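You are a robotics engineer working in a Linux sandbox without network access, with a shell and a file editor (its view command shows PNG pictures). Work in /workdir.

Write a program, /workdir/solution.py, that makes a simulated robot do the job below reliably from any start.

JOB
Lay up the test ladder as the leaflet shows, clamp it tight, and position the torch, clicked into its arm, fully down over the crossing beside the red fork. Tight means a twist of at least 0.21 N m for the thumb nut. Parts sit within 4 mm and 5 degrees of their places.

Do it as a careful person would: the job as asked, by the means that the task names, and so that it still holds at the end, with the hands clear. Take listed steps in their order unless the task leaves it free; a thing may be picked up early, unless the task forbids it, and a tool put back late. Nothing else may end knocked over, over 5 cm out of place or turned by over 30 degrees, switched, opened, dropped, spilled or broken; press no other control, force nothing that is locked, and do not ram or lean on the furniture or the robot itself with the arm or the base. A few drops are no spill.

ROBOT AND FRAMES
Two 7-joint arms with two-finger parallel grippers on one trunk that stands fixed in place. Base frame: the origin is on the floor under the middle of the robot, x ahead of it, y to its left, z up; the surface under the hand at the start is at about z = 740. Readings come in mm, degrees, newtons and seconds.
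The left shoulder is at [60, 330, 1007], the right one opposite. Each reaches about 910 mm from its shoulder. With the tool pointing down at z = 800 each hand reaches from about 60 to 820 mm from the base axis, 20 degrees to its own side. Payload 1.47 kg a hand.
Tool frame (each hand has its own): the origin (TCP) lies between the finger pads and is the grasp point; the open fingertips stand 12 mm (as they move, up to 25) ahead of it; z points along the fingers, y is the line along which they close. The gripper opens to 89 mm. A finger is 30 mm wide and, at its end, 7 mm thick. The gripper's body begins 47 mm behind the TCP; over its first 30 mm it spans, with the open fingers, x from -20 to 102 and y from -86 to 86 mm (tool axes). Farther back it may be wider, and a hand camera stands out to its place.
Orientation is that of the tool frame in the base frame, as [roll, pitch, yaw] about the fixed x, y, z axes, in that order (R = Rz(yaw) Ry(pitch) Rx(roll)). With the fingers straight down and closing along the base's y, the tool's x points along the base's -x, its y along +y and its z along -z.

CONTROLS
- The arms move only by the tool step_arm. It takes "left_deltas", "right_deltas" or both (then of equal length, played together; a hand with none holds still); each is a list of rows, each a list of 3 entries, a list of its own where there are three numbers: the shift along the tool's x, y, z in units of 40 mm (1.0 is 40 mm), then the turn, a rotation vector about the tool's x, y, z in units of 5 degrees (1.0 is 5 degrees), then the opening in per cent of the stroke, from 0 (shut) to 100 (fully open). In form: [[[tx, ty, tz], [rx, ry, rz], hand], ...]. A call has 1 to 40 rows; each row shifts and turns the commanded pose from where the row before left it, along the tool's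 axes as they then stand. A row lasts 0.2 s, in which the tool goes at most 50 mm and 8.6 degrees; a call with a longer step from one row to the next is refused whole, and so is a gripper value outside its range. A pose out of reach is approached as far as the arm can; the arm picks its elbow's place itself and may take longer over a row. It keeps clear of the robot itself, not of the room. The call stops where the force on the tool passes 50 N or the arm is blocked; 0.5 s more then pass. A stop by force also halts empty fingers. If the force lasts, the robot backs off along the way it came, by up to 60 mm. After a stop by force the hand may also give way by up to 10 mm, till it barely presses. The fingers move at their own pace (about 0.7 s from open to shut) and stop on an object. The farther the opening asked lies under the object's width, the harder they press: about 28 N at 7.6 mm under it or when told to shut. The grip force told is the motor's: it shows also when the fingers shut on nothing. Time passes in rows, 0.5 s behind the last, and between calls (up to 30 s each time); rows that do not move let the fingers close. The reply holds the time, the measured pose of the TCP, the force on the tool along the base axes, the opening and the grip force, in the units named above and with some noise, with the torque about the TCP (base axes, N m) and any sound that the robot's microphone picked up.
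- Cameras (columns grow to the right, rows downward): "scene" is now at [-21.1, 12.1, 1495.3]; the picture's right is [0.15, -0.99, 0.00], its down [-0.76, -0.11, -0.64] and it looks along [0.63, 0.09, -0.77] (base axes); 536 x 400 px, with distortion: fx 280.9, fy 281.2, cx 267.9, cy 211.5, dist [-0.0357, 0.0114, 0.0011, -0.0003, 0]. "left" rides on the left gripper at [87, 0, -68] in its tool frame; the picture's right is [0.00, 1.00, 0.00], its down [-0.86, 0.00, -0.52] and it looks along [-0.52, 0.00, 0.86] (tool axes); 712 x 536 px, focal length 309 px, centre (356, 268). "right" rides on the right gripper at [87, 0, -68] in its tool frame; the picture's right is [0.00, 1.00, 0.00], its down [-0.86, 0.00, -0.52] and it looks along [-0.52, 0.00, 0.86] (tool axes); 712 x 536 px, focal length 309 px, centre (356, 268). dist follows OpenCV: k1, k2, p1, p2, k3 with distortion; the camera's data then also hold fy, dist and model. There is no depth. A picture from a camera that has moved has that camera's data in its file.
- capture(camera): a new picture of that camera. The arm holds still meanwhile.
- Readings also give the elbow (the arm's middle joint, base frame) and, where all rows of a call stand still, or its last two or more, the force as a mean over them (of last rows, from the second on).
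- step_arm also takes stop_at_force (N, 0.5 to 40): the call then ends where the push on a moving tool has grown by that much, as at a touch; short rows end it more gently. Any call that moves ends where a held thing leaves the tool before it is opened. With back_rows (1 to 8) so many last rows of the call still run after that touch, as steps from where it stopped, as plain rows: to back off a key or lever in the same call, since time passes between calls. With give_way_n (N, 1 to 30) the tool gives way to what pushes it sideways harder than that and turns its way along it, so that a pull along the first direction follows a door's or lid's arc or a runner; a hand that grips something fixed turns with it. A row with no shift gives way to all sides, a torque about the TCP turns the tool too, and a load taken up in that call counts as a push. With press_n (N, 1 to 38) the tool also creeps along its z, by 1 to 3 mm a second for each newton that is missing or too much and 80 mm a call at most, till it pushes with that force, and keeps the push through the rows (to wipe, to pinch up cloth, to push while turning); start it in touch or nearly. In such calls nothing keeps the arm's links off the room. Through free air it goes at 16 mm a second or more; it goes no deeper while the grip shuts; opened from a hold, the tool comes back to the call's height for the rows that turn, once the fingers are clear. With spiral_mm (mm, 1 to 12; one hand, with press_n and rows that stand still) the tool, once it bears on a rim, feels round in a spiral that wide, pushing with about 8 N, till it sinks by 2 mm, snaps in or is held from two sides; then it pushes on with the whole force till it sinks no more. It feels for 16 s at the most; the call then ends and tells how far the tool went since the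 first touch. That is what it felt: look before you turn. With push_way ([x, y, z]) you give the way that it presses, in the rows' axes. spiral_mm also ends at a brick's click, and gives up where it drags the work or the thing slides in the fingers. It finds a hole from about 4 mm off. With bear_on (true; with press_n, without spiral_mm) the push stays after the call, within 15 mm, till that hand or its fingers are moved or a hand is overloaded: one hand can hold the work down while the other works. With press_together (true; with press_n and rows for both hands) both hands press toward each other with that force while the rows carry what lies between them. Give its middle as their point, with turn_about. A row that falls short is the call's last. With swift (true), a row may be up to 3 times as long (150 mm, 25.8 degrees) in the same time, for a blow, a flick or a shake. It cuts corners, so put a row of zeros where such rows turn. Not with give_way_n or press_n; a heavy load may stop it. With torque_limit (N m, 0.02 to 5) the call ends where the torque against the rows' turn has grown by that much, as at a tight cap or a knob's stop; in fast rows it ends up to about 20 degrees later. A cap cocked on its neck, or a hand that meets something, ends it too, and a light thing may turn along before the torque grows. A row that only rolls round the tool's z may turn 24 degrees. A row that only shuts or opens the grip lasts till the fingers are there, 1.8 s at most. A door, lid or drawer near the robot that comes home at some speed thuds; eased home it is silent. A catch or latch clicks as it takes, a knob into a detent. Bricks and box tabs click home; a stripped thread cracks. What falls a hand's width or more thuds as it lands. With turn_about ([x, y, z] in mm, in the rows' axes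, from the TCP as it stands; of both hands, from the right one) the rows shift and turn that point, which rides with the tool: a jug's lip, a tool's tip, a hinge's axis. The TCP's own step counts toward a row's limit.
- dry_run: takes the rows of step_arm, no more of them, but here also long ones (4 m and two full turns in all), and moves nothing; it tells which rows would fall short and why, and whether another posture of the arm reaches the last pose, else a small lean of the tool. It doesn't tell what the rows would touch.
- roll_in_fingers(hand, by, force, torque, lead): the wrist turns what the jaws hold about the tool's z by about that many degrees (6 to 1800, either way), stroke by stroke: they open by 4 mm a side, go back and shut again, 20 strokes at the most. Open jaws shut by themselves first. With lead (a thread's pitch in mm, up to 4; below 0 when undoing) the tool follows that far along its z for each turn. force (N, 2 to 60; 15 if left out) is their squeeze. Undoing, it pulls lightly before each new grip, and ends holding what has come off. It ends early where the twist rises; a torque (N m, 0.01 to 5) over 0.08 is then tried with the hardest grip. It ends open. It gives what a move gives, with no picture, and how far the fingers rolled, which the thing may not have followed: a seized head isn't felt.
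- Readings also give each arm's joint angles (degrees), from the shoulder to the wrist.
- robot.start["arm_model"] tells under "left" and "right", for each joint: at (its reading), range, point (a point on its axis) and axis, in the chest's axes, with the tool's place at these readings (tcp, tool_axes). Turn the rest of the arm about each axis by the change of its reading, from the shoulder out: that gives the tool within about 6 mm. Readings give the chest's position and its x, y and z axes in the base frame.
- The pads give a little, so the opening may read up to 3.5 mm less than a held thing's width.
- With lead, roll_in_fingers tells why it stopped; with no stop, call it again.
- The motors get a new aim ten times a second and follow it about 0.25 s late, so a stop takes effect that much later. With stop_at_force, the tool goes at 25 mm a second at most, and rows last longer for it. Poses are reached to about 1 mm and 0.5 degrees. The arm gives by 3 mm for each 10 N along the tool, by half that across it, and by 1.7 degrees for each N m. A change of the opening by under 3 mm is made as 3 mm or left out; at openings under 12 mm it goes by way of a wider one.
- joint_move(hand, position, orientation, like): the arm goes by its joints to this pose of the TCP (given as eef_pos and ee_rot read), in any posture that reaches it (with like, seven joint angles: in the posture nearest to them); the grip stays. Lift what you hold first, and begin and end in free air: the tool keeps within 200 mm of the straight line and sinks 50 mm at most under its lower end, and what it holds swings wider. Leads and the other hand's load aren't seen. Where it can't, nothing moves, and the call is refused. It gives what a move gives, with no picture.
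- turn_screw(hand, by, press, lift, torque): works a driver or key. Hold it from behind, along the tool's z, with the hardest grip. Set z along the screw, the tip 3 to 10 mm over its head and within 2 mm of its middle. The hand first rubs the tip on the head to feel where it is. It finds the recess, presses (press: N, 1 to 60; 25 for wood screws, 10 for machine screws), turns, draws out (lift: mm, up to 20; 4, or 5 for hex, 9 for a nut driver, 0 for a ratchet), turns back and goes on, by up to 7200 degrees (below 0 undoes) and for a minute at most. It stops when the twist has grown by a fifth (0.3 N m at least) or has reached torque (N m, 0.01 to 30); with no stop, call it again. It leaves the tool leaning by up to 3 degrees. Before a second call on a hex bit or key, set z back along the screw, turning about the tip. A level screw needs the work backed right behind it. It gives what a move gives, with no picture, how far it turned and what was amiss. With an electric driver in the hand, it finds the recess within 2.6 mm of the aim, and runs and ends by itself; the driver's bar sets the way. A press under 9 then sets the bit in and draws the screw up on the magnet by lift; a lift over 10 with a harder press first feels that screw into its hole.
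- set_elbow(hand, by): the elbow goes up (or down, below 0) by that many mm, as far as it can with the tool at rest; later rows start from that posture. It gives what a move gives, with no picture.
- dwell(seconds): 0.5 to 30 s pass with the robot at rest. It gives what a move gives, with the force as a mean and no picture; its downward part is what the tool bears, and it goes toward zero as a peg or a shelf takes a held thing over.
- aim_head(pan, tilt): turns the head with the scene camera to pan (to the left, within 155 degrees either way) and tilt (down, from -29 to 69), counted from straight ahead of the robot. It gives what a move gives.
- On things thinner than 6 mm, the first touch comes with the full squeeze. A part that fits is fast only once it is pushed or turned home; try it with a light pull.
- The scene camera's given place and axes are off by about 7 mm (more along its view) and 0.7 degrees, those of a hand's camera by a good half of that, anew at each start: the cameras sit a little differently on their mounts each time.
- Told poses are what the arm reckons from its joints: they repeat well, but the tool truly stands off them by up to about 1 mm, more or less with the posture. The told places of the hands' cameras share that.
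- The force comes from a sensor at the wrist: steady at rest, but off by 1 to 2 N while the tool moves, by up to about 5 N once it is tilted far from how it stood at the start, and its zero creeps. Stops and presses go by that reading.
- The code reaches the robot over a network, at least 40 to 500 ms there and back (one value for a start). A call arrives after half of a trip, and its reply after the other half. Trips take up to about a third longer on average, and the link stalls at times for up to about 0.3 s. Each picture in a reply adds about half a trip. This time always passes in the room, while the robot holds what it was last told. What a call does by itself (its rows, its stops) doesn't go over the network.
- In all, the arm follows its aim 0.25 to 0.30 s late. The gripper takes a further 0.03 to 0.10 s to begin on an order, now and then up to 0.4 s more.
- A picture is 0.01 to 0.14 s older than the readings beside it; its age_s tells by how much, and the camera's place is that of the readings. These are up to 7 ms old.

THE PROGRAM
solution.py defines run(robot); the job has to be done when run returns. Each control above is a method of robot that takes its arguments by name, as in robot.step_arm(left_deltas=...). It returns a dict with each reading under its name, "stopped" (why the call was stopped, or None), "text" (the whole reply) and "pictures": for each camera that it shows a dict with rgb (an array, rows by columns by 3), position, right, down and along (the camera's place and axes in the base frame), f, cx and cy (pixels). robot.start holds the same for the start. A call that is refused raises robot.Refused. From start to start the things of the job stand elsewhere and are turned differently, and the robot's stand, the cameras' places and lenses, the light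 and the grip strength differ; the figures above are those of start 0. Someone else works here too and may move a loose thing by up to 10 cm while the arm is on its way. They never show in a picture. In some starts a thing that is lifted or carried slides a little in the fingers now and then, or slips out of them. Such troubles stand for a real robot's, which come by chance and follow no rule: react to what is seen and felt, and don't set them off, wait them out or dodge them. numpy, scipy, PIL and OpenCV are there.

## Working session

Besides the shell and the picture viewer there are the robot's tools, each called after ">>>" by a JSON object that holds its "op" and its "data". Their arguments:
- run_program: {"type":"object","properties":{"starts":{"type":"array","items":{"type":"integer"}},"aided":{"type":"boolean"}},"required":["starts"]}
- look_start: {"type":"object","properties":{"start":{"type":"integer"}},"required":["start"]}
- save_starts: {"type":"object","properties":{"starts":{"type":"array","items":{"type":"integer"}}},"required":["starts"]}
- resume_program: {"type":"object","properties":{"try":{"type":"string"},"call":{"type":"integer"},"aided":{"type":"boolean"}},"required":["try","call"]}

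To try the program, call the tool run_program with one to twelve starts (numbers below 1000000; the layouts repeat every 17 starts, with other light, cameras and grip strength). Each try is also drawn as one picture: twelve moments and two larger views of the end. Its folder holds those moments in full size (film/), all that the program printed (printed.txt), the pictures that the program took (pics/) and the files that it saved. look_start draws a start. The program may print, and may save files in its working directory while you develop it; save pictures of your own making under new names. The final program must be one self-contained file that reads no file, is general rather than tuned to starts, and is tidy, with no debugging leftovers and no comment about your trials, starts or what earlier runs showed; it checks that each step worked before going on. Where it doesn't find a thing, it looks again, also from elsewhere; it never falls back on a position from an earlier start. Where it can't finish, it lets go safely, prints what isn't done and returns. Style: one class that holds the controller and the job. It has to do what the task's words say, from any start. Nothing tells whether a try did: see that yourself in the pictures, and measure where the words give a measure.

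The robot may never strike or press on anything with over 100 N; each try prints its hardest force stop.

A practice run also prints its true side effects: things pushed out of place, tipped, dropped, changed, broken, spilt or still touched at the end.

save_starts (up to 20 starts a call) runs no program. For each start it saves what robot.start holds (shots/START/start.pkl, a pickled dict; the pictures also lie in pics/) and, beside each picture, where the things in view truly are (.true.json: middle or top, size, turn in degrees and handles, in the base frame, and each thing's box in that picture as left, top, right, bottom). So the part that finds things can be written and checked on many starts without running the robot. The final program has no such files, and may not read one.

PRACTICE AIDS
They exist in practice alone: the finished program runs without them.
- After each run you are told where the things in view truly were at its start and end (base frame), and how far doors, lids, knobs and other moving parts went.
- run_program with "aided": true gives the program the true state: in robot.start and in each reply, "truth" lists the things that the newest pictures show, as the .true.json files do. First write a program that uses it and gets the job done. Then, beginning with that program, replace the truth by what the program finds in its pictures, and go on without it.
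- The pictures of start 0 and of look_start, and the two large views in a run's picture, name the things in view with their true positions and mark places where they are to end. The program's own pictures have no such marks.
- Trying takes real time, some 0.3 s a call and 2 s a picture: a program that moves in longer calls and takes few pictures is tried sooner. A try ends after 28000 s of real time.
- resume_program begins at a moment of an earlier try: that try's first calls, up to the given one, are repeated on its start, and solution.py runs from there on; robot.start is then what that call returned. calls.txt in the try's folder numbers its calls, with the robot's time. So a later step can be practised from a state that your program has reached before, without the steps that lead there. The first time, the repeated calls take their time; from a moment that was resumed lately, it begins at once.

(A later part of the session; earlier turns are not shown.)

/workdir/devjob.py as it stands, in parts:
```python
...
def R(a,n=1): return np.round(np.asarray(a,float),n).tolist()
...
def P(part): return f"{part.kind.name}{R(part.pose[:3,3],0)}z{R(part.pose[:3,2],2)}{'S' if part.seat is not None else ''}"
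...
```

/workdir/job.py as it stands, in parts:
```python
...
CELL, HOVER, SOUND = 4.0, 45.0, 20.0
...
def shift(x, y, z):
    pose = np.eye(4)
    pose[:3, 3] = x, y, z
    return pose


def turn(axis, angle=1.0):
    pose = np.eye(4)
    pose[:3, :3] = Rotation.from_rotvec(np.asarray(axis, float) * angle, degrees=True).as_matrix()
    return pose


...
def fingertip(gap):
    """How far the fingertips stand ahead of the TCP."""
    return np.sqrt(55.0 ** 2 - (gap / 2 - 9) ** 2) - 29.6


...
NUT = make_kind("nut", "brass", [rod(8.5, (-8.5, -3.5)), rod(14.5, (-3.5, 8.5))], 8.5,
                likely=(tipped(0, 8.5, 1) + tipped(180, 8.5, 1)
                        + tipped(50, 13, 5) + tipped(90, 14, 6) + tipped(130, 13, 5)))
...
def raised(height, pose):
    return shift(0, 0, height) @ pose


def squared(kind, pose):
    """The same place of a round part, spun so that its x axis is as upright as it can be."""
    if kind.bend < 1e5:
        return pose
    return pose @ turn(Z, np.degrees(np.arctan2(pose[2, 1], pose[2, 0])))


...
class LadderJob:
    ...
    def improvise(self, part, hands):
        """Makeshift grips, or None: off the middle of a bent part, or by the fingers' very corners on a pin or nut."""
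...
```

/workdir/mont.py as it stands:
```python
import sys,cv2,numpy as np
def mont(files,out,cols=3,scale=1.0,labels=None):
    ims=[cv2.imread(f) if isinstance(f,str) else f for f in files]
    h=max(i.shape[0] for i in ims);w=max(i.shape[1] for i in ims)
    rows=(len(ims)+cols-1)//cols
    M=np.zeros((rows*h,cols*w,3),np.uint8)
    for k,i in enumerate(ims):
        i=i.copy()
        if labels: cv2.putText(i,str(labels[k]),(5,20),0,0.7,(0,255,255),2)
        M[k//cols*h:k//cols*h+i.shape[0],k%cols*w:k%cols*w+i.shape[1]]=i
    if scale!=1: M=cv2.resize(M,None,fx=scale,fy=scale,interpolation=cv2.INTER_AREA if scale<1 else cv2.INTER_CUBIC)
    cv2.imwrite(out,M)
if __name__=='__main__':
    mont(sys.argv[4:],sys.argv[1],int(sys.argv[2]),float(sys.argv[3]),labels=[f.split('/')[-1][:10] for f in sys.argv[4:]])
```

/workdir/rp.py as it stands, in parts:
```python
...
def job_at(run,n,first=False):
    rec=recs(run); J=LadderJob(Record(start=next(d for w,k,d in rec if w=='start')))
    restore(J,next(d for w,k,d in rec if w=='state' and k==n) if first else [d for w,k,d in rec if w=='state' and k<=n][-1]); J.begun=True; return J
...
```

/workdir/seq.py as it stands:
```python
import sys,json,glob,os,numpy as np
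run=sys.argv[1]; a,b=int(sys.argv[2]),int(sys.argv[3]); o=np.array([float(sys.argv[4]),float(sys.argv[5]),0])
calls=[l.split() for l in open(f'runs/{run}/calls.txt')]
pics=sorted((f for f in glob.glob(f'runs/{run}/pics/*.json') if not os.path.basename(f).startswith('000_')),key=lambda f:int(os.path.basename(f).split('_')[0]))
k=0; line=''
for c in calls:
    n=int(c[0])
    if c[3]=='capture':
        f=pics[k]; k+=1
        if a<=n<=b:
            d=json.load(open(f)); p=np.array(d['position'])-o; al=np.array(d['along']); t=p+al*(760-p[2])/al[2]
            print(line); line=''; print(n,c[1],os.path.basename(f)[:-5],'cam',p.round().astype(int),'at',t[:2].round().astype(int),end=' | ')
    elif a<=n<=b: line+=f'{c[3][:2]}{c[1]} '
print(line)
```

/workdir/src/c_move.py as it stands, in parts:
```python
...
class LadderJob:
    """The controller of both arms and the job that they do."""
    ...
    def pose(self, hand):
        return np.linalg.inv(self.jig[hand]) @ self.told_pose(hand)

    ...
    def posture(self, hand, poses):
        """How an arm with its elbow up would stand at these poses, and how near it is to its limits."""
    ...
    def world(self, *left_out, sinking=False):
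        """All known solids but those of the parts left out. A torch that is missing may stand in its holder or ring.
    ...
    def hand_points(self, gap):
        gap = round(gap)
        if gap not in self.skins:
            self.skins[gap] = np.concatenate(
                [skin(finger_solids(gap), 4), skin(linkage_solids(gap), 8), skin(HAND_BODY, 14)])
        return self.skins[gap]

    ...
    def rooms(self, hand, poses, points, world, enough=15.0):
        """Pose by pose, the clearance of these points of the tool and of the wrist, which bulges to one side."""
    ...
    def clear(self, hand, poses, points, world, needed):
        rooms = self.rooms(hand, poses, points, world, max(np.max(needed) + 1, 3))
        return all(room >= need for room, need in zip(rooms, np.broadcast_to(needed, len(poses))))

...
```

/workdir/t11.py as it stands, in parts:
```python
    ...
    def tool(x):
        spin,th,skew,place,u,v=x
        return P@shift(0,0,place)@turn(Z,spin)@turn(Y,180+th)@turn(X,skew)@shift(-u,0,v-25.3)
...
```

```bash
cd /workdir && python3 seq.py 044_start215 380 900 594 130 | cut -c1-170 | head -210
```

```text
380 548.1 421_right cam [-126 -502  889] at [-135 -423] | dr548.8 st549.7 se550.6 st553.6 st554.9 st556.1 dr556.5 st558.3 st559.7 st562.7 dr562.8 st564.1 se565.0 
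394 565.0 435_right cam [-125 -420  990] at [-150 -281] | dr565.2 st566.8 se567.7 
398 567.7 439_right cam [-148 -523  956] at [-129 -406] | dr569.2 st571.4 se572.3 
402 572.4 444_right cam [-200 -493  910] at [ -71 -379] | dr572.5 st575.1 se576.0 
406 576.0 448_right cam [-107 -506  888] at [-118 -427] | dr577.0 st577.9 se578.8 st581.7 st583.3 st584.5 dr585.0 st590.4 st592.0 st593.1 st596.1 
418 596.2 460_right cam [ 72 -23 907] at [-19   4] | dr596.3 st599.9 se600.8 
422 600.9 464_right cam [  -5 -109  931] at [-28  87] | dr601.5 st605.5 se606.6 
426 606.6 469_right cam [ -57 -475  895] at [  31 -349] | dr606.8 st608.8 se609.8 
430 609.9 473_right cam [  64 -495  890] at [  64 -416] | dr611.0 st612.0 st614.9 st616.1 st617.3 dr618.1 st623.9 st625.8 st627.1 st628.2 st631.2 
442 631.3 485_right cam [ 48 -50 914] at [-45 -40] | dr631.5 st634.1 
445 634.1 488_right cam [ -28 -132  945] at [-47  20] | dr634.7 st638.1 
448 638.2 492_right cam [-258 -445  921] at [-169 -313] | dr638.3 st640.9 
451 641.0 495_right cam [-157 -495  889] at [-173 -418] | dr641.7 st642.6 st645.6 st646.8 st647.9 dr648.4 st653.4 st655.2 st656.4 st659.4 
462 659.4 506_right cam [  60 -102  912] at [-31 -84] | dr659.7 st663.2 
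465 663.3 509_right cam [ -34 -196  932] at [-12   1] | dr664.0 st668.0 
468 668.1 512_right cam [  24 -456  911] at [ 107 -333] | dr668.3 st670.4 
471 670.5 515_right cam [  93 -507  881] at [ 105 -434] | dr671.9 st672.9 st675.8 st677.0 st678.2 dr678.9 st684.4 st686.0 st687.2 st690.1 
482 690.2 527_right cam [  49 -154  914] at [ -41 -127] | dr690.4 st693.4 
485 693.4 530_right cam [ -63 -224  939] at [-41 -53] | st698.8 se699.9 dr700.0 st702.7 
490 702.8 535_left cam [ -31   80 1003] at [-58 225] | dr703.0 st705.1 
493 705.2 538_left cam [ 58  17 968] at [-39  99] | dr705.4 st707.0 
496 707.1 541_left cam [ -27 -108 1004] at [-101   20] | dr707.2 st708.8 
499 708.9 545_left cam [  58 -172  969] at [-39 -90] | dr711.1 st713.9 
502 714.0 548_left cam [ 18 160 959] at [ -4 278] | dr714.2 st717.6 
505 717.6 551_left cam [ 83 283 891] at [  2 284] | dr718.1 st719.1 st722.0 st723.2 st724.4 dr724.4 st728.8 st731.0 st732.1 st735.1 
516 735.2 562_left cam [-16 -87 920] at [-16  10] | dr735.4 st738.4 se739.2 
520 739.3 566_left cam [-152  -25  981] at [88 34] | dr739.7 st741.9 
523 741.9 569_left cam [ -44   83 1004] at [ 30 211] | dr742.1 st743.9 
526 743.9 572_left cam [-56 -24 968] at [-35 101] | dr744.1 st745.5 
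529 745.5 575_left cam [ -38 -110 1003] at [-13  36] | dr745.7 st747.4 
532 747.5 579_left cam [ -14 -214  969] at [-37 -89] | dr749.6 st754.1 
535 754.2 582_left cam [-170   22  879] at [-273  -68] | dr754.4 st757.0 
538 757.1 585_left cam [-87 -77 883] at [-160  -61] | dr757.5 st758.5 st761.5 st762.8 st764.4 dr764.5 st767.5 st769.0 st770.2 st773.2 
549 773.2 596_left cam [ 31 202 943] at [-68 154] | dr773.4 st776.5 
552 776.6 599_left cam [-85 242 934] at [-20  68] | st783.1 dr783.4 st788.5 
556 788.6 604_right cam [ 131 -224  982] at [  26 -138] | dr788.8 st792.8 
559 792.8 607_right cam [ 117 -109  960] at [  24 -185] | dr799.2 st802.3 
562 802.4 610_right cam [ -31 -288 1133] at [-205 -431] | dr802.6 st805.4 
565 805.4 613_right cam [ -63 -178 1099] at [ -29 -379] | dr806.0 st809.9 st812.9 st814.6 st821.1 st822.1 st823.1 st824.0 st825.8 st828.8 st834.2 se835.4 dr835.4 st839.2 
580 839.3 629_left cam [  11 -126 1131] at [-29  96] | dr839.4 st842.2 
583 842.3 632_left cam [  99  -55 1107] at [-99  19] | st847.0 dr847.3 st852.6 
587 852.7 636_right cam [  97 -189  905] at [ 225 -189] | dr856.1 st862.7 
590 862.8 639_right cam [ 217 -227  893] at [ 133 -204] | st869.3 dr869.4 st873.1 
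594 873.2 643_left cam [  12 -127 1131] at [-28  95] | dr873.4 st876.1 
597 876.2 646_left cam [ 100  -56 1106] at [-97  15] | st880.4 se881.3 dr881.4 st886.8 st889.7 st891.1 st897.7 st898.6 st899.6 st901.2 st904.1 dr904.2 st905.8 
611 905.9 661_right cam [ -32 -296 1133] at [-259 -294] | dr906.0 st908.8 
614 908.9 664_right cam [  14 -401 1098] at [ -90 -222] | dr910.1 st913.0 
617 913.1 667_right cam [ 135 -208  983] at [ 78 -68] | dr913.3 st916.1 
620 916.1 670_right cam [  39 -129  951] at [  -1 -164] | dr946.2 st947.8 
623 947.9 674_right cam [  83 -164  975] at [   9 -210] | dr948.4 st953.6 
626 953.6 677_right cam [ 121 -293  969] at [ 214 -158] | dr983.7 st986.9 
629 986.9 680_right cam [  77 -179  977] at [  63 -124] | dr987.2 st990.3 
632 990.4 683_right cam [ 124 -294  970] at [ 215 -158] | dr1020.5 st1023.7 
635 1023.8 687_right cam [ -44 -311 1134] at [-84 -88] | dr1023.9 st1027.3 
638 1027.3 690_right cam [  21 -214 1108] at [-193 -212] | dr1027.7 st1029.3 st1032.3 st1033.6 st1037.4 st1038.4 st1039.3 st1040.9 st1043.9 dr1044.0 st1045.5 
650 1045.6 702_right cam [ -63 -189 1133] at [-236  -43] | dr1045.8 st1048.0 
653 1048.0 705_right cam [ -53 -298 1099] at [-91 -96] | dr1068.5 st1069.9 
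656 1070.0 708_right cam [ -68 -191 1134] at [-178    7] | dr1070.2 st1071.7 
659 1071.8 711_right cam [ -54 -297 1099] at [-88 -94] | dr1072.2 st1074.1 st1077.1 st1078.3 st1082.0 st1083.0 st1084.0 st1085.6 st1088.5 dr1088.6 st1090.2 
671 1090.3 724_right cam [ -32 -296 1133] at [-258 -292] | dr1090.4 st1093.2 
674 1093.3 727_right cam [  14 -401 1098] at [ -90 -221] | dr1095.1 st1098.1 
677 1098.1 730_right cam [ 139 -207  979] at [ 85 -67] | dr1098.4 st1101.2 
680 1101.2 733_right cam [  41 -127  948] at [   3 -161] | dr1131.3 st1132.9 
683 1133.0 736_right cam [  84 -166  974] at [  11 -210] | dr1133.5 st1138.7 
686 1138.8 740_right cam [ 122 -295  968] at [ 215 -160] | dr1146.1 st1149.3 
689 1149.3 743_right cam [ -46 -311 1133] at [-84 -87] | dr1149.5 st1152.8 
692 1152.9 746_right cam [  19 -213 1107] at [-194 -211] | dr1153.4 st1155.0 st1157.9 st1159.5 st1165.9 st1166.8 st1167.8 st1169.0 st1171.9 st1177.3 dr1177.4 st1181.2 
705 1181.2 759_left cam [  12 -127 1131] at [-28  97] | dr1181.4 st1184.2 
708 1184.3 762_left cam [ 100  -56 1105] at [-99  17] | st1189.1 se1190.3 dr1190.6 st1195.3 
713 1195.4 767_right cam [ 116 -197  906] at [ 219 -225] | dr1195.8 st1201.5 
716 1201.6 771_right cam [ 220 -235  890] at [ 133 -207] | st1207.0 dr1207.1 st1210.9 
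720 1210.9 775_left cam [  11 -128 1132] at [-31  94] | dr1211.1 st1213.9 
723 1213.9 778_left cam [  99  -58 1107] at [-99  15] | st1218.1 dr1218.2 st1223.5 st1226.5 st1227.7 st1234.2 st1235.2 st1236.2 st1237.1 st1238.7 st1241.7 dr1241.8 st1243
737 1243.4 792_right cam [ -31 -296 1126] at [-256 -293] | dr1243.6 st1246.4 
740 1246.4 795_right cam [  14 -400 1090] at [ -88 -225] | dr1247.7 st1250.7 
743 1250.8 798_right cam [ 136 -208  983] at [ 78 -65] | dr1251.0 st1253.8 
746 1253.8 801_right cam [  38 -129  952] at [  -3 -163] | dr1283.9 st1285.5 
749 1285.6 805_right cam [  84 -165  975] at [  10 -210] | dr1286.0 st1291.1 
752 1291.2 808_right cam [ 123 -294  968] at [ 214 -158] | dr1321.3 st1324.3 
755 1324.4 811_right cam [  76 -177  976] at [  64 -123] | dr1324.7 st1327.8 
758 1327.8 814_right cam [ 123 -294  970] at [ 215 -157] | dr1357.9 st1360.9 
761 1361.0 818_right cam [  77 -178  978] at [  64 -123] | dr1361.2 st1364.4 
764 1364.4 821_right cam [ 123 -294  972] at [ 217 -158] | dr1394.5 st1397.5 
767 1397.6 824_right cam [  76 -178  978] at [  64 -123] | dr1397.8 st1400.8 
770 1400.8 827_right cam [ 122 -294  970] at [ 216 -158] | dr1430.9 st1433.9 
773 1434.0 831_right cam [  77 -177  978] at [  63 -121] | dr1434.3 st1437.4 
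776 1437.4 834_right cam [ 124 -294  970] at [ 216 -156] | dr1467.5 st1470.5 
779 1470.6 837_right cam [  76 -178  978] at [  64 -122] | dr1470.8 st1473.9 
782 1474.0 840_right cam [ 123 -294  972] at [ 217 -157] | dr1504.1 st1507.1 
785 1507.1 844_right cam [  76 -178  977] at [  63 -124] | dr1507.4 st1510.5 
788 1510.6 847_right cam [ 123 -295  971] at [ 216 -158] | dr1540.7 st1543.8 
791 1543.9 850_right cam [ -43 -310 1134] at [-84 -87] | dr1544.1 st1547.4 
794 1547.5 853_right cam [  21 -212 1108] at [-193 -212] | dr1547.9 st1549.5 st1552.4 st1553.6 st1560.2 st1561.1 st1562.1 st1563.0 st1564.0 st1565.2 st1568.1 st1573.5 dr1
809 1577.4 868_left cam [  12 -126 1130] at [-29  97] | dr1577.6 st1580.4 
812 1580.4 871_left cam [ 100  -55 1104] at [-98  17] | st1600.8 dr1601.0 st1606.3 
816 1606.4 876_right cam [  98 -190  907] at [ 227 -191] | dr1606.9 st1612.6 
819 1612.7 879_right cam [ 211 -279  891] at [ 130 -202] | dr1629.5 st1630.4 st1633.4 st1634.6 st1636.1 dr1638.6 st1646.3 se1647.4 st1649.0 st1650.2 st1653.1 
831 1653.2 891_right cam [-218  -48  912] at [-161 -111] | dr1653.4 st1657.2 
834 1657.2 894_right cam [-230 -141  886] at [-212    3] | st1663.3 se1664.5 dr1664.6 st1668.4 
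839 1668.4 899_left cam [  12 -127 1130] at [-29  95] | dr1668.6 st1671.4 
842 1671.4 902_left cam [  99  -56 1107] at [-97  18] | st1675.7 dr1675.7 st1681.1 st1684.0 st1685.4 st1691.8 st1692.7 st1693.7 st1694.9 st1697.8 dr1697.9 st1699.5 
855 1699.5 916_right cam [ -31 -297 1134] at [-258 -296] | dr1699.7 st1702.5 
858 1702.6 919_right cam [  14 -403 1098] at [ -89 -224] | dr1703.0 st1705.8 
861 1705.8 922_right cam [-185 -168  887] at [-268  -49] | dr1706.0 st1708.2 
864 1708.2 925_right cam [ -88 -127  885] at [-161 -101] | dr1710.9 st1711.8 st1714.8 st1716.0 st1717.5 dr1720.0 st1721.8 st1723.4 st1724.6 st1727.5 
875 1727.6 936_right cam [  32 -200  945] at [ -68 -150] | dr1727.8 st1730.2 
878 1730.2 939_right cam [ -72 -228  946] at [-128 -130] | st1735.3 dr1735.4 st1738.5 st1741.5 st1742.8 ro1802.6 ro1862.4 ro1916.3 st1917.3 st1920.3 
889 1920.3 952_left cam [ 13 102 936] at [-61 179] | dr1920.5 st1924.3 
892 1924.3 955_left cam [-114  103  925] at [ 29 229] | dr1924.7 st1926.8 
895 1926.9 958_left cam [ -48  147 1030] at [-22 310] | dr1927.0 st1929.2 
898 1929.3 961_left cam [ 14  58 994] at [-58 183] | st1933.0 dr1933.1 
```

```bash
cd /workdir && P=runs/044_start215/pics; python3 mont.py /tmp/m.png 3 0.62 $P/604_right.png $P/636_right.png $P/639_right.png $P/677_right.png $P/767_right.png $P/771_right.png $P/853_right.png $P/876_right.png $P/879_right.png; grep -n "MOST_\|SPARE_SETTINGS =\|HOME_SETTING =" job.py | head; for r in runs/*; do s=${r##*start}; if [ $((s % 17)) -eq 11 ]; then echo $r $(cat $r/printed.txt | sort | uniq -c | cut -c1-90 | tr '\n' ';' | cut -c1-300); fi; done
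```

```text
35:MOST_STEPS, MOST_SETBACKS = 150, 25
289:HOME_SETTING, SPARE_SETTINGS = np.array([1.0, 4.0]), np.array([(2.0, 90.0), (45.0, 50.0), (85.0, 50.0)])
894:        self.skins, self.failures, self.load, self.patience = {}, [], None, MOST_SETBACKS
1521:        self.patience -= MOST_SETBACKS // 4
2180:        for _ in range(MOST_STEPS):
runs/022_start11
runs/028_start11 1 Setback: a grip missed; 1 Setback: a nut cannot be moved; 1 The job is done.;
runs/033_start28 1 The job is done.;
runs/037_start113 1 The job is done.;
runs/041_start147 1 The job is done.;
runs/044_start215 11 Setback: a nut cannot be moved; 1 Setback: the left hand was stopped: stopped in row 4 (left hand): the held thing l; 1 Setback: the right hand was stopped: stopped in row 6 (right hand): the held thing; 1 Setback: the right hand was stopped: stopped in row 8 (right hand): the
```

View /tmp/m.png

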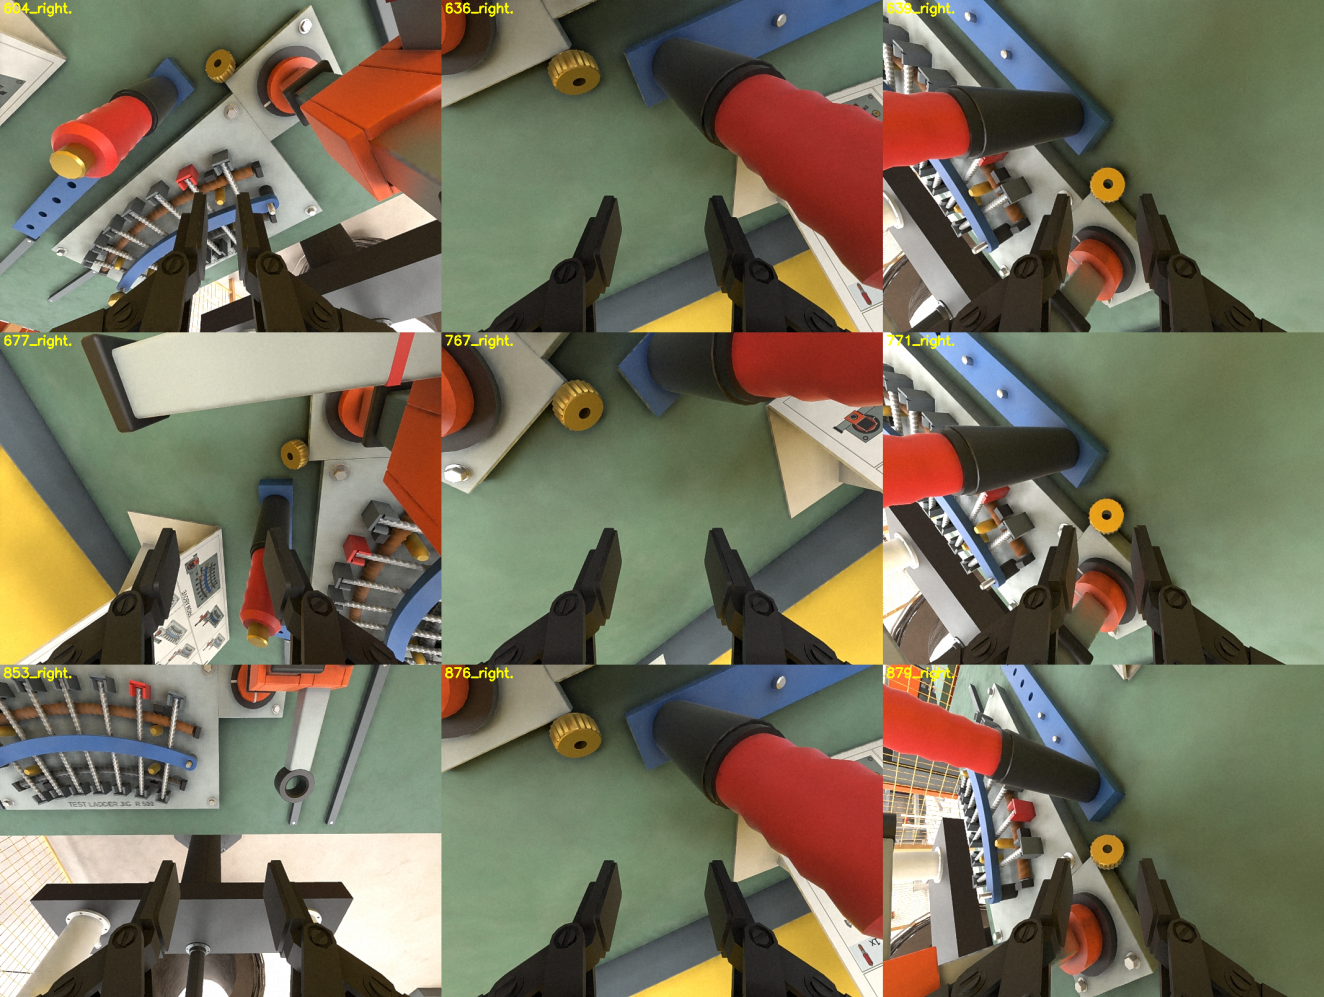

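```bash
cd /workdir && for r in 037_start113 041_start147; do echo $r; grep -n "nut\|DRAG\|IMPROV\|SETBACK" runs/$r/log.txt | tail -22 | sed 's/\.0\b//g' | cut -c1-190; done
```

```text
037_start113
143:[506 t=850 cpu=110] IMPROVISE nut[118, -215, 751]z[0.68, 0.03, 0.73] False
144:[506 t=850 cpu=128] IMPROVISE nut[118, -215, 751]z[0.68, 0.03, 0.73] False
145:[506 t=850 cpu=147] IMPROVISE nut[118, -215, 751]z[0.68, 0.03, 0.73] True
147:[512 t=887 cpu=148] DRAG from [0.1, 1.5] [45, 50] 1
151:[527 t=914 cpu=166] IMPROVISE nut[118, -215, 751]z[0.68, 0.03, 0.73] True
152:[527 t=914 cpu=167] PLAN nut[118, -215, 751]z[0.68, 0.03, 0.73] ASIDE->[-172, 60, 748] r C107 [t28 g42 c32] [t44 g39 c14 d0]
154:[534 t=954 cpu=170] confirm nut[118, -215, 752]z[0.71, 0.07, 0.7] sc 0.60 moved 2.7 [530, 534] true-own [-1.1, -0.6, 0] tilt 45 yaw 74
155:[534 t=954 cpu=184] IMPROVISE nut[118, -215, 752]z[0.71, 0.07, 0.7] True
157:[539 t=979 cpu=187] took nut[118, -215, 752]z[0.71, 0.07, 0.7] ASIDE->[-172, 60, 748] r C54 [t27 g42 c37] [t46 g39 c16 d0] gap 29.1
160:[548 t=998 cpu=189] confirm nut[-171, 60, 751]z[-0.01, 0.2, 0.98] sc 0.88 moved 5.9 [545, 548] true-own [-0.8, 0.5, -3.1] tilt 0 yaw 4
163:[554 t=1006 cpu=189] DRAG from [45.6, 49.5] [1, 4] 1
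168:[569 t=1032 cpu=190] PLAN nut[-171, 60, 751]z[-0.01, 0.2, 0.98]->[-46, -163, 808] r C10 [t14 g42 c7] [t8 g39 c2 d0]
169:[576 t=1047 cpu=191] confirm nut[-171, 61, 749]z[-0, 0, 1] sc 0.91 moved 6.4 [572, 576] true-own [-1.2, -0.6, -0.4] tilt 0 yaw 4
170:[581 t=1056 cpu=191] took nut[-171, 61, 749]z[-0, 0, 1]->[-46, -163, 808] r C0 [t0 g42 c0] [t0 g39 c0 d0] gap 28.8
176:[592 t=1074 cpu=191] confirm nut[-47, -163, 809]z[-0, -0, 1]S sc 0.92 moved 0.8 [589, 592] true-own [-0.5, 0.1, -1] tilt 0 yaw -24
178:[592 t=1074 cpu=191] TIGHTEN nut[-46, 163, 808]z[-0, -0, 1]S
180:[606 t=1262 cpu=192] lose nut[-46, 163, 804]z[0, 0, 1]S
181:[606 t=1262 cpu=192] NOT CONFIRMED nut[-46, 163, 804]z[0, 0, 1]S sc 0.78 moved 8 [603, 606] true-own [-0.3, -0, -2.1] tilt 0 yaw -174
183:[612 t=1270 cpu=193] detect 2 views: nut[-46, 163, 803]z[0, -0, 1]S0.92 missing {}
185:[612 t=1270 cpu=193] TIGHTEN nut[-47, -163, 809]z[-0, -0, 1]S
187:[626 t=1448 cpu=194] confirm nut[-46, -163, 801]z[0, 0, 1]S sc 0.89 moved 3.1 [623, 626] true-own [-0.7, 0.2, -1.6] tilt 0 yaw -48
190:[632 t=1456 cpu=194] DRAG from [1.1, 4.2] [89.2, 62.2] 1
041_start147
159:[499 t=915 cpu=70] detect 2 views: nut[118, -215, 751]z[0.69, 0.04, 0.73]0.63 missing {}
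161:[499 t=915 cpu=92] IMPROVISE nut[118, -215, 751]z[0.69, 0.04, 0.73] False
162:[499 t=915 cpu=109] IMPROVISE nut[118, -215, 751]z[0.69, 0.04, 0.73] False
163:[499 t=915 cpu=127] IMPROVISE nut[118, -215, 751]z[0.69, 0.04, 0.73] True
165:[505 t=952 cpu=127] DRAG from [0.1, 1.2] [45, 50] 1
169:[520 t=983 cpu=148] IMPROVISE nut[118, -215, 751]z[0.69, 0.04, 0.73] True
170:[520 t=983 cpu=148] PLAN nut[118, -215, 751]z[0.69, 0.04, 0.73] ASIDE->[-172, 60, 748] r C109 [t28 g42 c33] [t45 g39 c14 d0]
172:[527 t=1026 cpu=152] confirm nut[118, -216, 752]z[0.7, 0.05, 0.71] sc 0.58 moved 1.8 [523, 527] true-own [-1.2, -1, -0] tilt 45 yaw 74
173:[527 t=1026 cpu=172] IMPROVISE nut[118, -216, 752]z[0.7, 0.05, 0.71] True
175:[532 t=1060 cpu=177] took nut[118, -216, 752]z[0.7, 0.05, 0.71] ASIDE->[-172, 60, 748] r C48 [t28 g42 c32] [t46 g39 c17 d0] gap 28.8
177:[542 t=1084 cpu=182] confirm nut[-171, 60, 749]z[-0, 0, 1] sc 0.91 moved 1.2 [539, 542] true-own [-1.5, -1, -1.1] tilt 0 yaw 171
180:[548 t=1094 cpu=183] DRAG from [45.6, 49.4] [1, 4] 1
185:[566 t=1128 cpu=183] PLAN nut[-171, 60, 749]z[-0, 0, 1]->[-46, -163, 808] r C0 [t0 g42 c0] [t0 g39 c0 d0]
186:[572 t=1136 cpu=184] confirm nut[-171, 60, 749]z[-0, 0, 1] sc 0.94 moved 0.1 [569, 572] true-own [-1.5, -1.2, -1.2] tilt 0 yaw 171
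187:[577 t=1146 cpu=184] took nut[-171, 60, 749]z[-0, 0, 1]->[-46, -163, 808] r C0 [t0 g42 c0] [t0 g39 c0 d0] gap 28.1
193:[588 t=1167 cpu=184] confirm nut[-46, -163, 808]z[0, 0, 1]S sc 0.85 moved 0.1 [585, 588] true-own [-0.8, -0.9, -0.6] tilt 0 yaw 160
195:[588 t=1167 cpu=184] TIGHTEN nut[-46, 163, 808]z[0, 0, 1]S
197:[603 t=1358 cpu=185] confirm nut[-46, 163, 801]z[-0, -0, 1]S sc 0.87 moved 1.1 [600, 603] true-own [-0.2, -0.1, -1.3] tilt 0 yaw -158
199:[603 t=1358 cpu=185] TIGHTEN nut[-46, -163, 808]z[0, 0, 1]S
201:[617 t=1533 cpu=186] confirm nut[-47, -163, 801]z[-0, 0, 1]S sc 0.90 moved 0.9 [614, 617] true-own [-0.6, -0.8, -1.6] tilt 0 yaw 135
204:[623 t=1542 cpu=187] DRAG from [1.6, 2.2] [89.2, 62.2] 1
208:[641 t=1581 cpu=187] DRAG from [89.3, 60.3] [89.2, 62.2] 1
```

```bash
cd /workdir && cat src/f_find.py src/f_track.py src/e_survey.py
```

```text
    # ------------------------------------------------------------ finding the parts

    def find_leaflet(self, views):
        guess, self.leaflet = self.leaflet, []
        score, pose = match_leaflet([self.prepare(view) for view in views])
        self.leaflet = leaflet_solids(pose, 226) if score > 20 else guess
        for view in views:
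            self.prepare(view)

    def cover(self, views, *left_out):
        """Note in the views what the known parts hide, but for those left out."""
        for view in views:
            view.depth, view.tint = view.bare
            hide_behind(view, self.loose_solids(*left_out))
        return views

    def measure(self, views, guesses, *left_out):
        """The part that fits the views best, starting from guesses of its kind and pose."""
        kind, pose = guesses[0]
        sights = apply(pose, spine(kind, kind.half * np.array([0.6, -0.6] if kind.half > 50 else [0])))
        chosen = zip_longest(*(best_views(views, point, 5 - len(sights)) for point in sights))
        views = list({id(view): view for view in chain(*chosen) if view}.values())
        if not views:
            return Record(kind=kind, pose=pose, seat=None, score=0.0)
        ground, others = bundle(self.fixtures), bundle(self.fixtures + self.stand + self.loose_solids(*left_out))

        def tried(kind, pose, reaches, count=None, **wishes):
            pose, score = fit(views[:count], kind, pose, reaches, **wishes)
            points, seat = apply(pose, kind.points), seat_near(kind, pose, TOLERANCE)[0]
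            sunk = max(-clearance(apply(pose, kind.body), ground, 2),
                       BENCH - points[points[:, 0] > BENCH_X[0], 2].min(initial=BENCH))
            afloat = clearance(points, others, 15) if seat is None else 0
            score -= 0.05 * max(0, sunk - 1.5) + 0.02 * max(0, afloat - 1.5)
            score -= 0.25 * wrong_side_up(views[:count], pose) if kind is NUT else 0
            return Record(kind=kind, pose=pose, seat=seat, score=score)

        def refined(kind, pose):
            if kind not in SLENDER:
                return tried(kind, pose, (4, 2.5, 1.5, 1.5))
            pose, filled, _ = slide(views, kind, fit(views, kind, pose, (5, 3))[0])
            part = tried(kind, fit(views, kind, pose, (12, 8, 5), LENGTHWISE)[0], (4, 3, 2, 1.5))
            part.score *= ramp(filled, 0.3, 0.8)
            return part

        rough = sorted((tried(kind, pose, (10, 7, 4), 4) for kind, pose in guesses), key=lambda part: -part.score)
        best = max((refined(part.kind, part.pose) for part in rough[:4]), key=lambda part: part.score)
        tidy = [(best.kind, *found) for found in tidy_poses(best.kind, best.pose)]
        if len(guesses) == 1 and misplacement(kind, pose, best.pose) > 2:
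            tidy += [(kind, *found) for found in tidy_poses(kind, pose)]
        for kind, pose, spread in tidy:
            part = tried(kind, pose, (4, 2.5, 1.5, 1.5), spread=spread)
            part.score += 0.1 if len(views) > 1 else 0.2
            if kind in SLENDER and part.seat is None:
                part.score -= 0.3 * ramp(slide(views, kind, part.pose)[2], 2, 7)
            best = max(best, part, key=lambda part: part.score)
        best.seat = None if best.kind in BENT and best.score < 0.64 else best.seat
        best.score *= 1.0 if len(views) > 1 else 0.8
        return best

    def reconsider(self, views, part, *left_out):
        """A loose long part that fits only fairly may lie rolled over or propped up; returns the better fit."""
        good = 0.85 if part.kind in BENT else 0.65
        if part.kind.half < 50 or part.seat is not None or not 0.25 < part.score < good:
            return part
        propped = [(part.kind, raised(rise, part.pose) @ turn(Z, roll) @ turn(X, pitch))
                   for rise, roll, pitch in product((0, 12), both_ways(40), both_ways(8))]
        return max(part, self.measure(views, propped, *left_out), key=lambda part: part.score)

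    def missing(self, kind):
        return sum(count for other, count in STOCK if other is kind) - sum(part.kind is kind for part in self.parts)

    def candidates(self, views, colour, lift):
        """Fits of the missing parts wherever the views show this colour this high over the ground."""
        kinds = [kind for kind, _ in STOCK if kind.colour == colour and self.missing(kind)]
        if not kinds:
            return []
        ground, wanted = ground_plan(lift), sum(map(self.missing, kinds))
        plan = colour_plan(views, colour, ground)
        if colour == "brass":
            guesses = [[(kind, shift(*ground[cell] - 8 * Z) @ pose) for kind in (PIN, NUT) for pose in kind.likely]
                       for cell in blob_peaks(plan, 2 * wanted + 2)]
        else:
            guesses = [[(kinds[0], shift(*ground[cell]) @ turn(Z, heading) @ pose) for pose in kinds[0].likely]
                       for cell, heading in footprint_peaks(plan, kinds[0], 2 * wanted + 2)]
        if colour == "red":
            guesses += [[(TORCH, pose)] for pose in (IN_HOLDER, ring_pose(*self.setting, self.sunk))]
        guesses += [[(kind, seat)] for kind in kinds for seat in self.free_seats(kind) if self.begun and lift < 10]
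        parts = sorted((self.measure(views, group) for group in guesses), key=lambda part: -part.score)
        return parts + [self.reconsider(views, part) for part in parts[:1]]

    def detect(self, views):
        """Add to the known parts those missing ones that these views show, the surest first."""
        self.cover(views)
        for lift, needed in ((8, 0.65), (17, 0.6), (30, 0.6), (8, 0.5)):
            for colour in ("red", "blue", "rust", "dark", "silver", "brass"):
                for part in sorted(self.candidates(views, colour, lift), key=lambda part: -part.score):
                    if (part.score > needed and self.missing(part.kind)
                            and all(overlap(part, other) < 0.4 for other in self.parts)):
                        self.parts.append(part)
                        for view in views:
                            hide_behind(view, placed(part.pose, part.kind.solids))

    def measure_ring(self, views):
        """Note how the stand is set, by where the views show its ring; False if they don't."""
        believed, self.stand = ring_pose(*self.setting, self.sunk), self.stand[:-1]
        views = self.cover([self.prepare(view) for view in best_views(views, believed[:3, 3] + 5 * Z)])
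        for offsets in ([(0, 0, 0)], product((-40, -20, 0, 20, 40), (-40, -20, 0, 20, 40), (0, -25))):
            fits = [fit(views, RING, shift(*offset) @ believed, (10, 6, 3, 2, 1.5), (15, 15, 8, 0.1, 0.1, 0.1))
                    for offset in offsets if len(views) > 1]
            pose, score = max(fits, key=lambda found: found[1], default=(believed, 0))
            if score > 0.5:
                break
        pose = pose if score > 0.5 else believed
        self.note_stand(stand_setting(pose[:3, 3]), RING_UP - pose[2, 3])
        for view in views:
            self.prepare(view)
        return score > 0.5

    def forget(self, part):
        self.parts = [other for other in self.parts if other is not part]

    def lose(self, part):
        """Count a part as missing; its place is a clue for the search."""
        self.forget(part)
        self.clues.append(part.pose[:3, 3])

    def confirm(self, part, views):
        """Measure a part anew. It is lost if the views, above all the last, don't show it at its place or seat."""
        views = self.cover([view for view in views if view], part)
        found = self.reconsider(views, self.measure(views, [(part.kind, part.pose)], part), part)
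        edges = find_edges(views[-1], placed(found.pose, part.kind.shown), part.kind.colour, 5, 3, 4.0)
        unseated = part.seat is not None and found.seat is not part.seat
        if found.score < 0.5 or unseated or (len(edges.borne) > 15 and support([edges]) < 0.25):
            self.evidence = views if unseated and part.kind.half > 50 else self.evidence
            self.lose(part)
            return False
        part.pose, part.seat = found.pose, found.seat
        return True

    def complete(self):
        return not any(self.missing(kind) for kind, _ in STOCK)

    def review(self, views):
        """Look for missing parts. Loose ones that the views show well are measured anew, for they may have moved."""
        self.cover(views)
        for part in [part for part in self.parts if part.seat is None]:
            centre = part.pose[:3, 3]
            near = [view for view in best_views(views, centre) if np.linalg.norm(view.pose[:3, 3] - centre) < 320]
            if len(near) > 1:
                self.confirm(part, near[::-1])
        self.clues = []
        self.detect(views)

    def search_near(self):
        """Look for missing parts where they were last known to be, minding views that showed one out of its seat."""
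        clues, self.clues, views, self.evidence = self.clues, [], self.evidence, []
        for _ in range(2):
            if clues and not self.complete():
                views = self.survey(clues, views)
                self.review(views)

    def search_bench(self, kind):
        """Go over the bench, ever more closely, till all parts of this kind are found."""
        batches = [FURTHER_PLACES[k:k + 6] for k in range(0, len(FURTHER_PLACES), 6)]
        for places in (LADDER_PLACES, SURVEY_PLACES, *batches):
            self.review(self.survey(places))
            if not self.missing(kind):
                return
        self.patience -= MOST_SETBACKS // 4
        raise RuntimeError(f"a {kind.name} was not found")

    def inspect(self):
        """Check that all that was laid up still lies in its seat. The rungs hide the dark bar, but they rest on it."""
        views = self.survey(LADDER_PLACES)
        for part in [part for part in self.parts if part.seat is not None and part.kind is not SHORT_BAR]:
            self.confirm(part, views)

    def survey(self, places, earlier=()):
        """Look at each place from two sides other than those of the earlier views; returns all the views."""
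        views = list(earlier)
        for place in sorted(np.array(places, float), key=lambda place: self.hands.index(self.nearest_hands(place)[0])):
            cameras, count = [view.pose[:3, 3] for view in best_views(earlier, place, 2)], len(views)
            for hand in np.repeat(self.nearest_hands(place), 2).tolist():
                view = len(views) < count + 2 and self.look_at(hand, place, 230, insist=0.6, apart_from=cameras)
                if view:
                    views.append(view)
                    cameras.append(view.pose[:3, 3])
        return views

    def look_across(self, hand, part, tool):
        """A near picture of a part along the line on which the tool closes, to go with the one from the tool."""
        centre, across = part.pose[:3, 3], unit(tool[:3, 1] * (1, 1, 0))
        across *= np.copysign(0.7, dot(across, centre - self.shoulder(hand)))
        return self.look_at(hand, centre, 150 + part.kind.half / 2, direction=across - Z, insist=0.8,
                            apart_from=[apply(tool, CAMERA - HOVER * Z)],
                            showing=apply(part.pose, spine(part.kind, (-part.kind.half, part.kind.half))))
```

```bash
cd /workdir && cat > t47.py <<'E'
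from rp import *
import rp,re,time,sys,job_v3,job
old_rooms=job_v3.LadderJob.rooms
J=job_at('041_start147',520); nut=[p for p in J.parts if p.kind is NUT and p.seat is None][0]
print(P(nut),J.setting,J.hands)
de=job.differential_evolution; res=[]
def spy(*a,**k):
    r=de(*a,**k); res.append(r); return r
job.differential_evolution=spy
if sys.argv[1]=='old': J.rooms=lambda *a,**k:old_rooms(J,*a,**k)
base=nut.pose.copy(); rng=np.random.default_rng(1)
for i in range(6):
    nut.pose=shift(*rng.normal(size=3)*0.7*(i>0))@base@turn(X,rng.normal()*2*(i>0))@turn(Y,rng.normal()*2*(i>0))
    res.clear(); t=time.time(); r=J.improvise(nut,['right']); b=min(res,key=lambda r:r.fun)
    g=shift(0,0,b.x[0])@turn(Z,b.x[1])@turn(Y,b.x[2])@shift(b.x[3],0,b.x[4]-fingertip(NUT.width)); tool=squared(NUT,nut.pose)@g
    poses=np.array([raised(8,tool),*(tool@shift(0,0,-k) for k in (0,20,HOVER))])
    print(sys.argv[1],bool(r),[round(r.fun,2) for r in res],R(b.x),R(tool[:3,2],2),R(tool[:3,0],2),'strain',R(J.posture('right',poses).strain.max(),2),
      'new',R(list(LadderJob.rooms(J,'right',poses,J.hand_points(42),J.world(nut),5))),'old',R(list(old_rooms(J,'right',poses,J.hand_points(42),J.world(nut),5))),round(time.time()-t),flush=True)
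E
(python3 t47.py old > /tmp/a0.txt 2>&1 &); python3 t47.py new > /tmp/a1.txt 2>&1; sleep 3; cat /tmp/a0.txt /tmp/a1.txt
```

```text
nut[118.0, -215.0, 751.0]z[0.69, 0.04, 0.73] [0. 0.] ['left', 'right']
old True [np.float64(-1.03), np.float64(-1.12), np.float64(-1.12)] [4.5, 169.2, 200.4, 9.5, 4.9] [-0.9, 0.01, -0.45] [-0.44, 0.15, 0.89] strain 1.0 new [1.8, 0.7, 2.2, 5.0] old [1.8, 0.7, 2.2, 5.0] 17
old True [np.float64(-1.61), np.float64(-1.24), np.float64(-1.43)] [4.2, 170.7, 200.7, 9.5, 5.4] [-0.9, 0.02, -0.43] [-0.43, 0.13, 0.89] strain 1.0 new [2.1, 1.1, 2.7, 5.0] old [2.1, 1.1, 2.7, 5.0] 16
old False [np.float64(-0.69), np.float64(-0.6), np.float64(-0.67)] [5.0, 168.8, 201.1, 9.3, 4.5] [-0.89, 0.0, -0.45] [-0.44, 0.15, 0.88] strain 1.0 new [1.3, 0.2, 1.7, 5.0] old [1.3, 0.2, 1.7, 5.0] 16
old False [np.float64(-0.39), np.float64(-0.65), np.float64(-0.4)] [5.2, 165.6, 200.7, 10.4, 4.4] [-0.89, -0.01, -0.45] [-0.44, 0.19, 0.88] strain 1.0 new [1.6, 0.2, 1.9, 5.0] old [1.6, 0.2, 1.9, 5.0] 16
old True [np.float64(-1.71), np.float64(-1.71), np.float64(-1.72)] [4.1, 175.0, 208.3, 9.6, 5.4] [-0.91, 0.01, -0.41] [-0.41, 0.06, 0.91] strain 1.0 new [1.9, 1.4, 2.1, 5.0] old [1.9, 1.4, 2.1, 5.0] 15
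old True [np.float64(-1.25), np.float64(-1.24), np.float64(-0.22)] [4.5, 169.1, 200.5, 9.9, 5.0] [-0.9, 0.02, -0.44] [-0.43, 0.15, 0.89] strain 1.0 new [2.0, 0.8, 2.3, 5.0] old [2.0, 0.8, 2.3, 5.0] 16
nut[118.0, -215.0, 751.0]z[0.69, 0.04, 0.73] [0. 0.] ['left', 'right']
new True [np.float64(-1.03), np.float64(-1.12), np.float64(-1.12)] [4.5, 169.2, 200.4, 9.5, 4.9] [-0.9, 0.01, -0.45] [-0.44, 0.15, 0.89] strain 1.0 new [1.8, 0.7, 2.2, 5.0] old [1.8, 0.7, 2.2, 5.0] 17
new True [np.float64(-1.61), np.float64(-1.24), np.float64(-1.43)] [4.2, 170.7, 200.7, 9.5, 5.4] [-0.9, 0.02, -0.43] [-0.43, 0.13, 0.89] strain 1.0 new [2.1, 1.1, 2.7, 5.0] old [2.1, 1.1, 2.7, 5.0] 16
new False [np.float64(-0.69), np.float64(-0.6), np.float64(-0.67)] [5.0, 168.8, 201.1, 9.3, 4.5] [-0.89, 0.0, -0.45] [-0.44, 0.15, 0.88] strain 1.0 new [1.3, 0.2, 1.7, 5.0] old [1.3, 0.2, 1.7, 5.0] 16
new False [np.float64(-0.39), np.float64(-0.65), np.float64(-0.4)] [5.2, 165.6, 200.7, 10.4, 4.4] [-0.89, -0.01, -0.45] [-0.44, 0.19, 0.88] strain 1.0 new [1.6, 0.2, 1.9, 5.0] old [1.6, 0.2, 1.9, 5.0] 16
new True [np.float64(-1.71), np.float64(-1.71), np.float64(-1.72)] [4.1, 175.0, 208.3, 9.6, 5.4] [-0.91, 0.01, -0.41] [-0.41, 0.06, 0.91] strain 1.0 new [1.9, 1.4, 2.1, 5.0] old [1.9, 1.4, 2.1, 5.0] 16
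new True [np.float64(-1.25), np.float64(-1.24), np.float64(-0.22)] [4.5, 169.1, 200.5, 9.9, 5.0] [-0.9, 0.02, -0.44] [-0.43, 0.15, 0.89] strain 1.0 new [2.0, 0.8, 2.3, 5.0] old [2.0, 0.8, 2.3, 5.0] 16
```

```bash
cd /workdir && grep -n "def squared" -A14 job.py; grep -n "def ramp" -A4 job.py; grep -n "^NUT" -A12 job.py | head -60; grep -n "def shortfall" -B8 -A22 job.py | head -5
```

```text
430:def squared(kind, pose):
431-    """The same place of a round part, spun so that its x axis is as upright as it can be."""
432-    if kind.bend < 1e5:
433-        return pose
434-    return pose @ turn(Z, np.degrees(np.arctan2(pose[2, 1], pose[2, 0])))
435-
436-
437-def misplacement(kind, pose, goal):
438-    """How far the ends and the middle of a part lie from where they would be at the goal."""
439-    points = spine(kind, np.array([-1, 0, 1]) * max(kind.half, 23))
440-    return min(np.linalg.norm(apply(pose, points) - apply(goal @ flip, points), axis=1).max()
441-               for flip in FLIPS[:1 if kind.colour in ("brass", "red") else 2])
442-
443-
444-def seat_near(kind, pose, within):
54:def ramp(values, zero, one):
55-    return np.clip((values - zero) / (one - zero), 0, 1)
56-
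57-
58-def angle_between(first, second):
334:NUT = make_kind("nut", "brass", [rod(8.5, (-8.5, -3.5)), rod(14.5, (-3.5, 8.5))], 8.5,
335-                likely=(tipped(0, 8.5, 1) + tipped(180, 8.5, 1)
336-                        + tipped(50, 13, 5) + tipped(90, 14, 6) + tipped(130, 13, 5)))
337-RUNG = make_kind("rung", "silver", [rod(4, (-77.5, 77.5))], 77.5, grain=2, headings=range(0, 180, 3), likely=[LYING])
338-LONG_BAR, SHORT_BAR = make_bar("long bar", "rust", 500), make_bar("short bar", "dark", 410)
339-STRAP = make_kind("strap", "blue", bent(455, 21, 10, lambda zs: block((-11.5, 11.5), (-5, 5), zs)) + [
340-    solid for angle in (21, -21) for solid in placed(along_arc(455, angle) @ turn(X, 90), [rod(11.5, (-5, 5))])],
341-    178, bend=455, grain=4, headings=range(0, 360, 3), likely=[LYING, ON_BACK])
342-TORCH_GRIP = [rod(14.5, (6, 63)), rod((14.5, 11), (63, 68)), rod(7, (68, 75.5))]
343-TORCH_NOZZLE = [rod(1, (-75.5, -65)), rod((8.5, 10), (-65, -58)), rod(10, (-58, 2)), rod(16.5, (2, 6))]
344-TORCH = make_kind("torch", "red", TORCH_NOZZLE + TORCH_GRIP, 75.5, TORCH_GRIP, sunk=5, headings=range(0, 360, 10),
345-                  likely=[LYING, turn(Z, 180) @ LYING])
346-RING = make_kind("ring", "black", [rod(RING_WIDTH / 2, (-24, 0))], 12)
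1720-            return Record(grips=np.concatenate([along(kind, place) @ kind.grips[sound] for place in places]),
1721-                          grip_costs=np.add.outer(abs(places), kind.grip_costs[sound]).ravel())
1722-        base, points = squared(kind, part.pose), self.hand_points(kind.gaps[-1])
1723-        low, high = np.unique(max(kind.solids, key=lambda solid: solid.corners[:, 0].max()).corners[:, 2])
1724-
```

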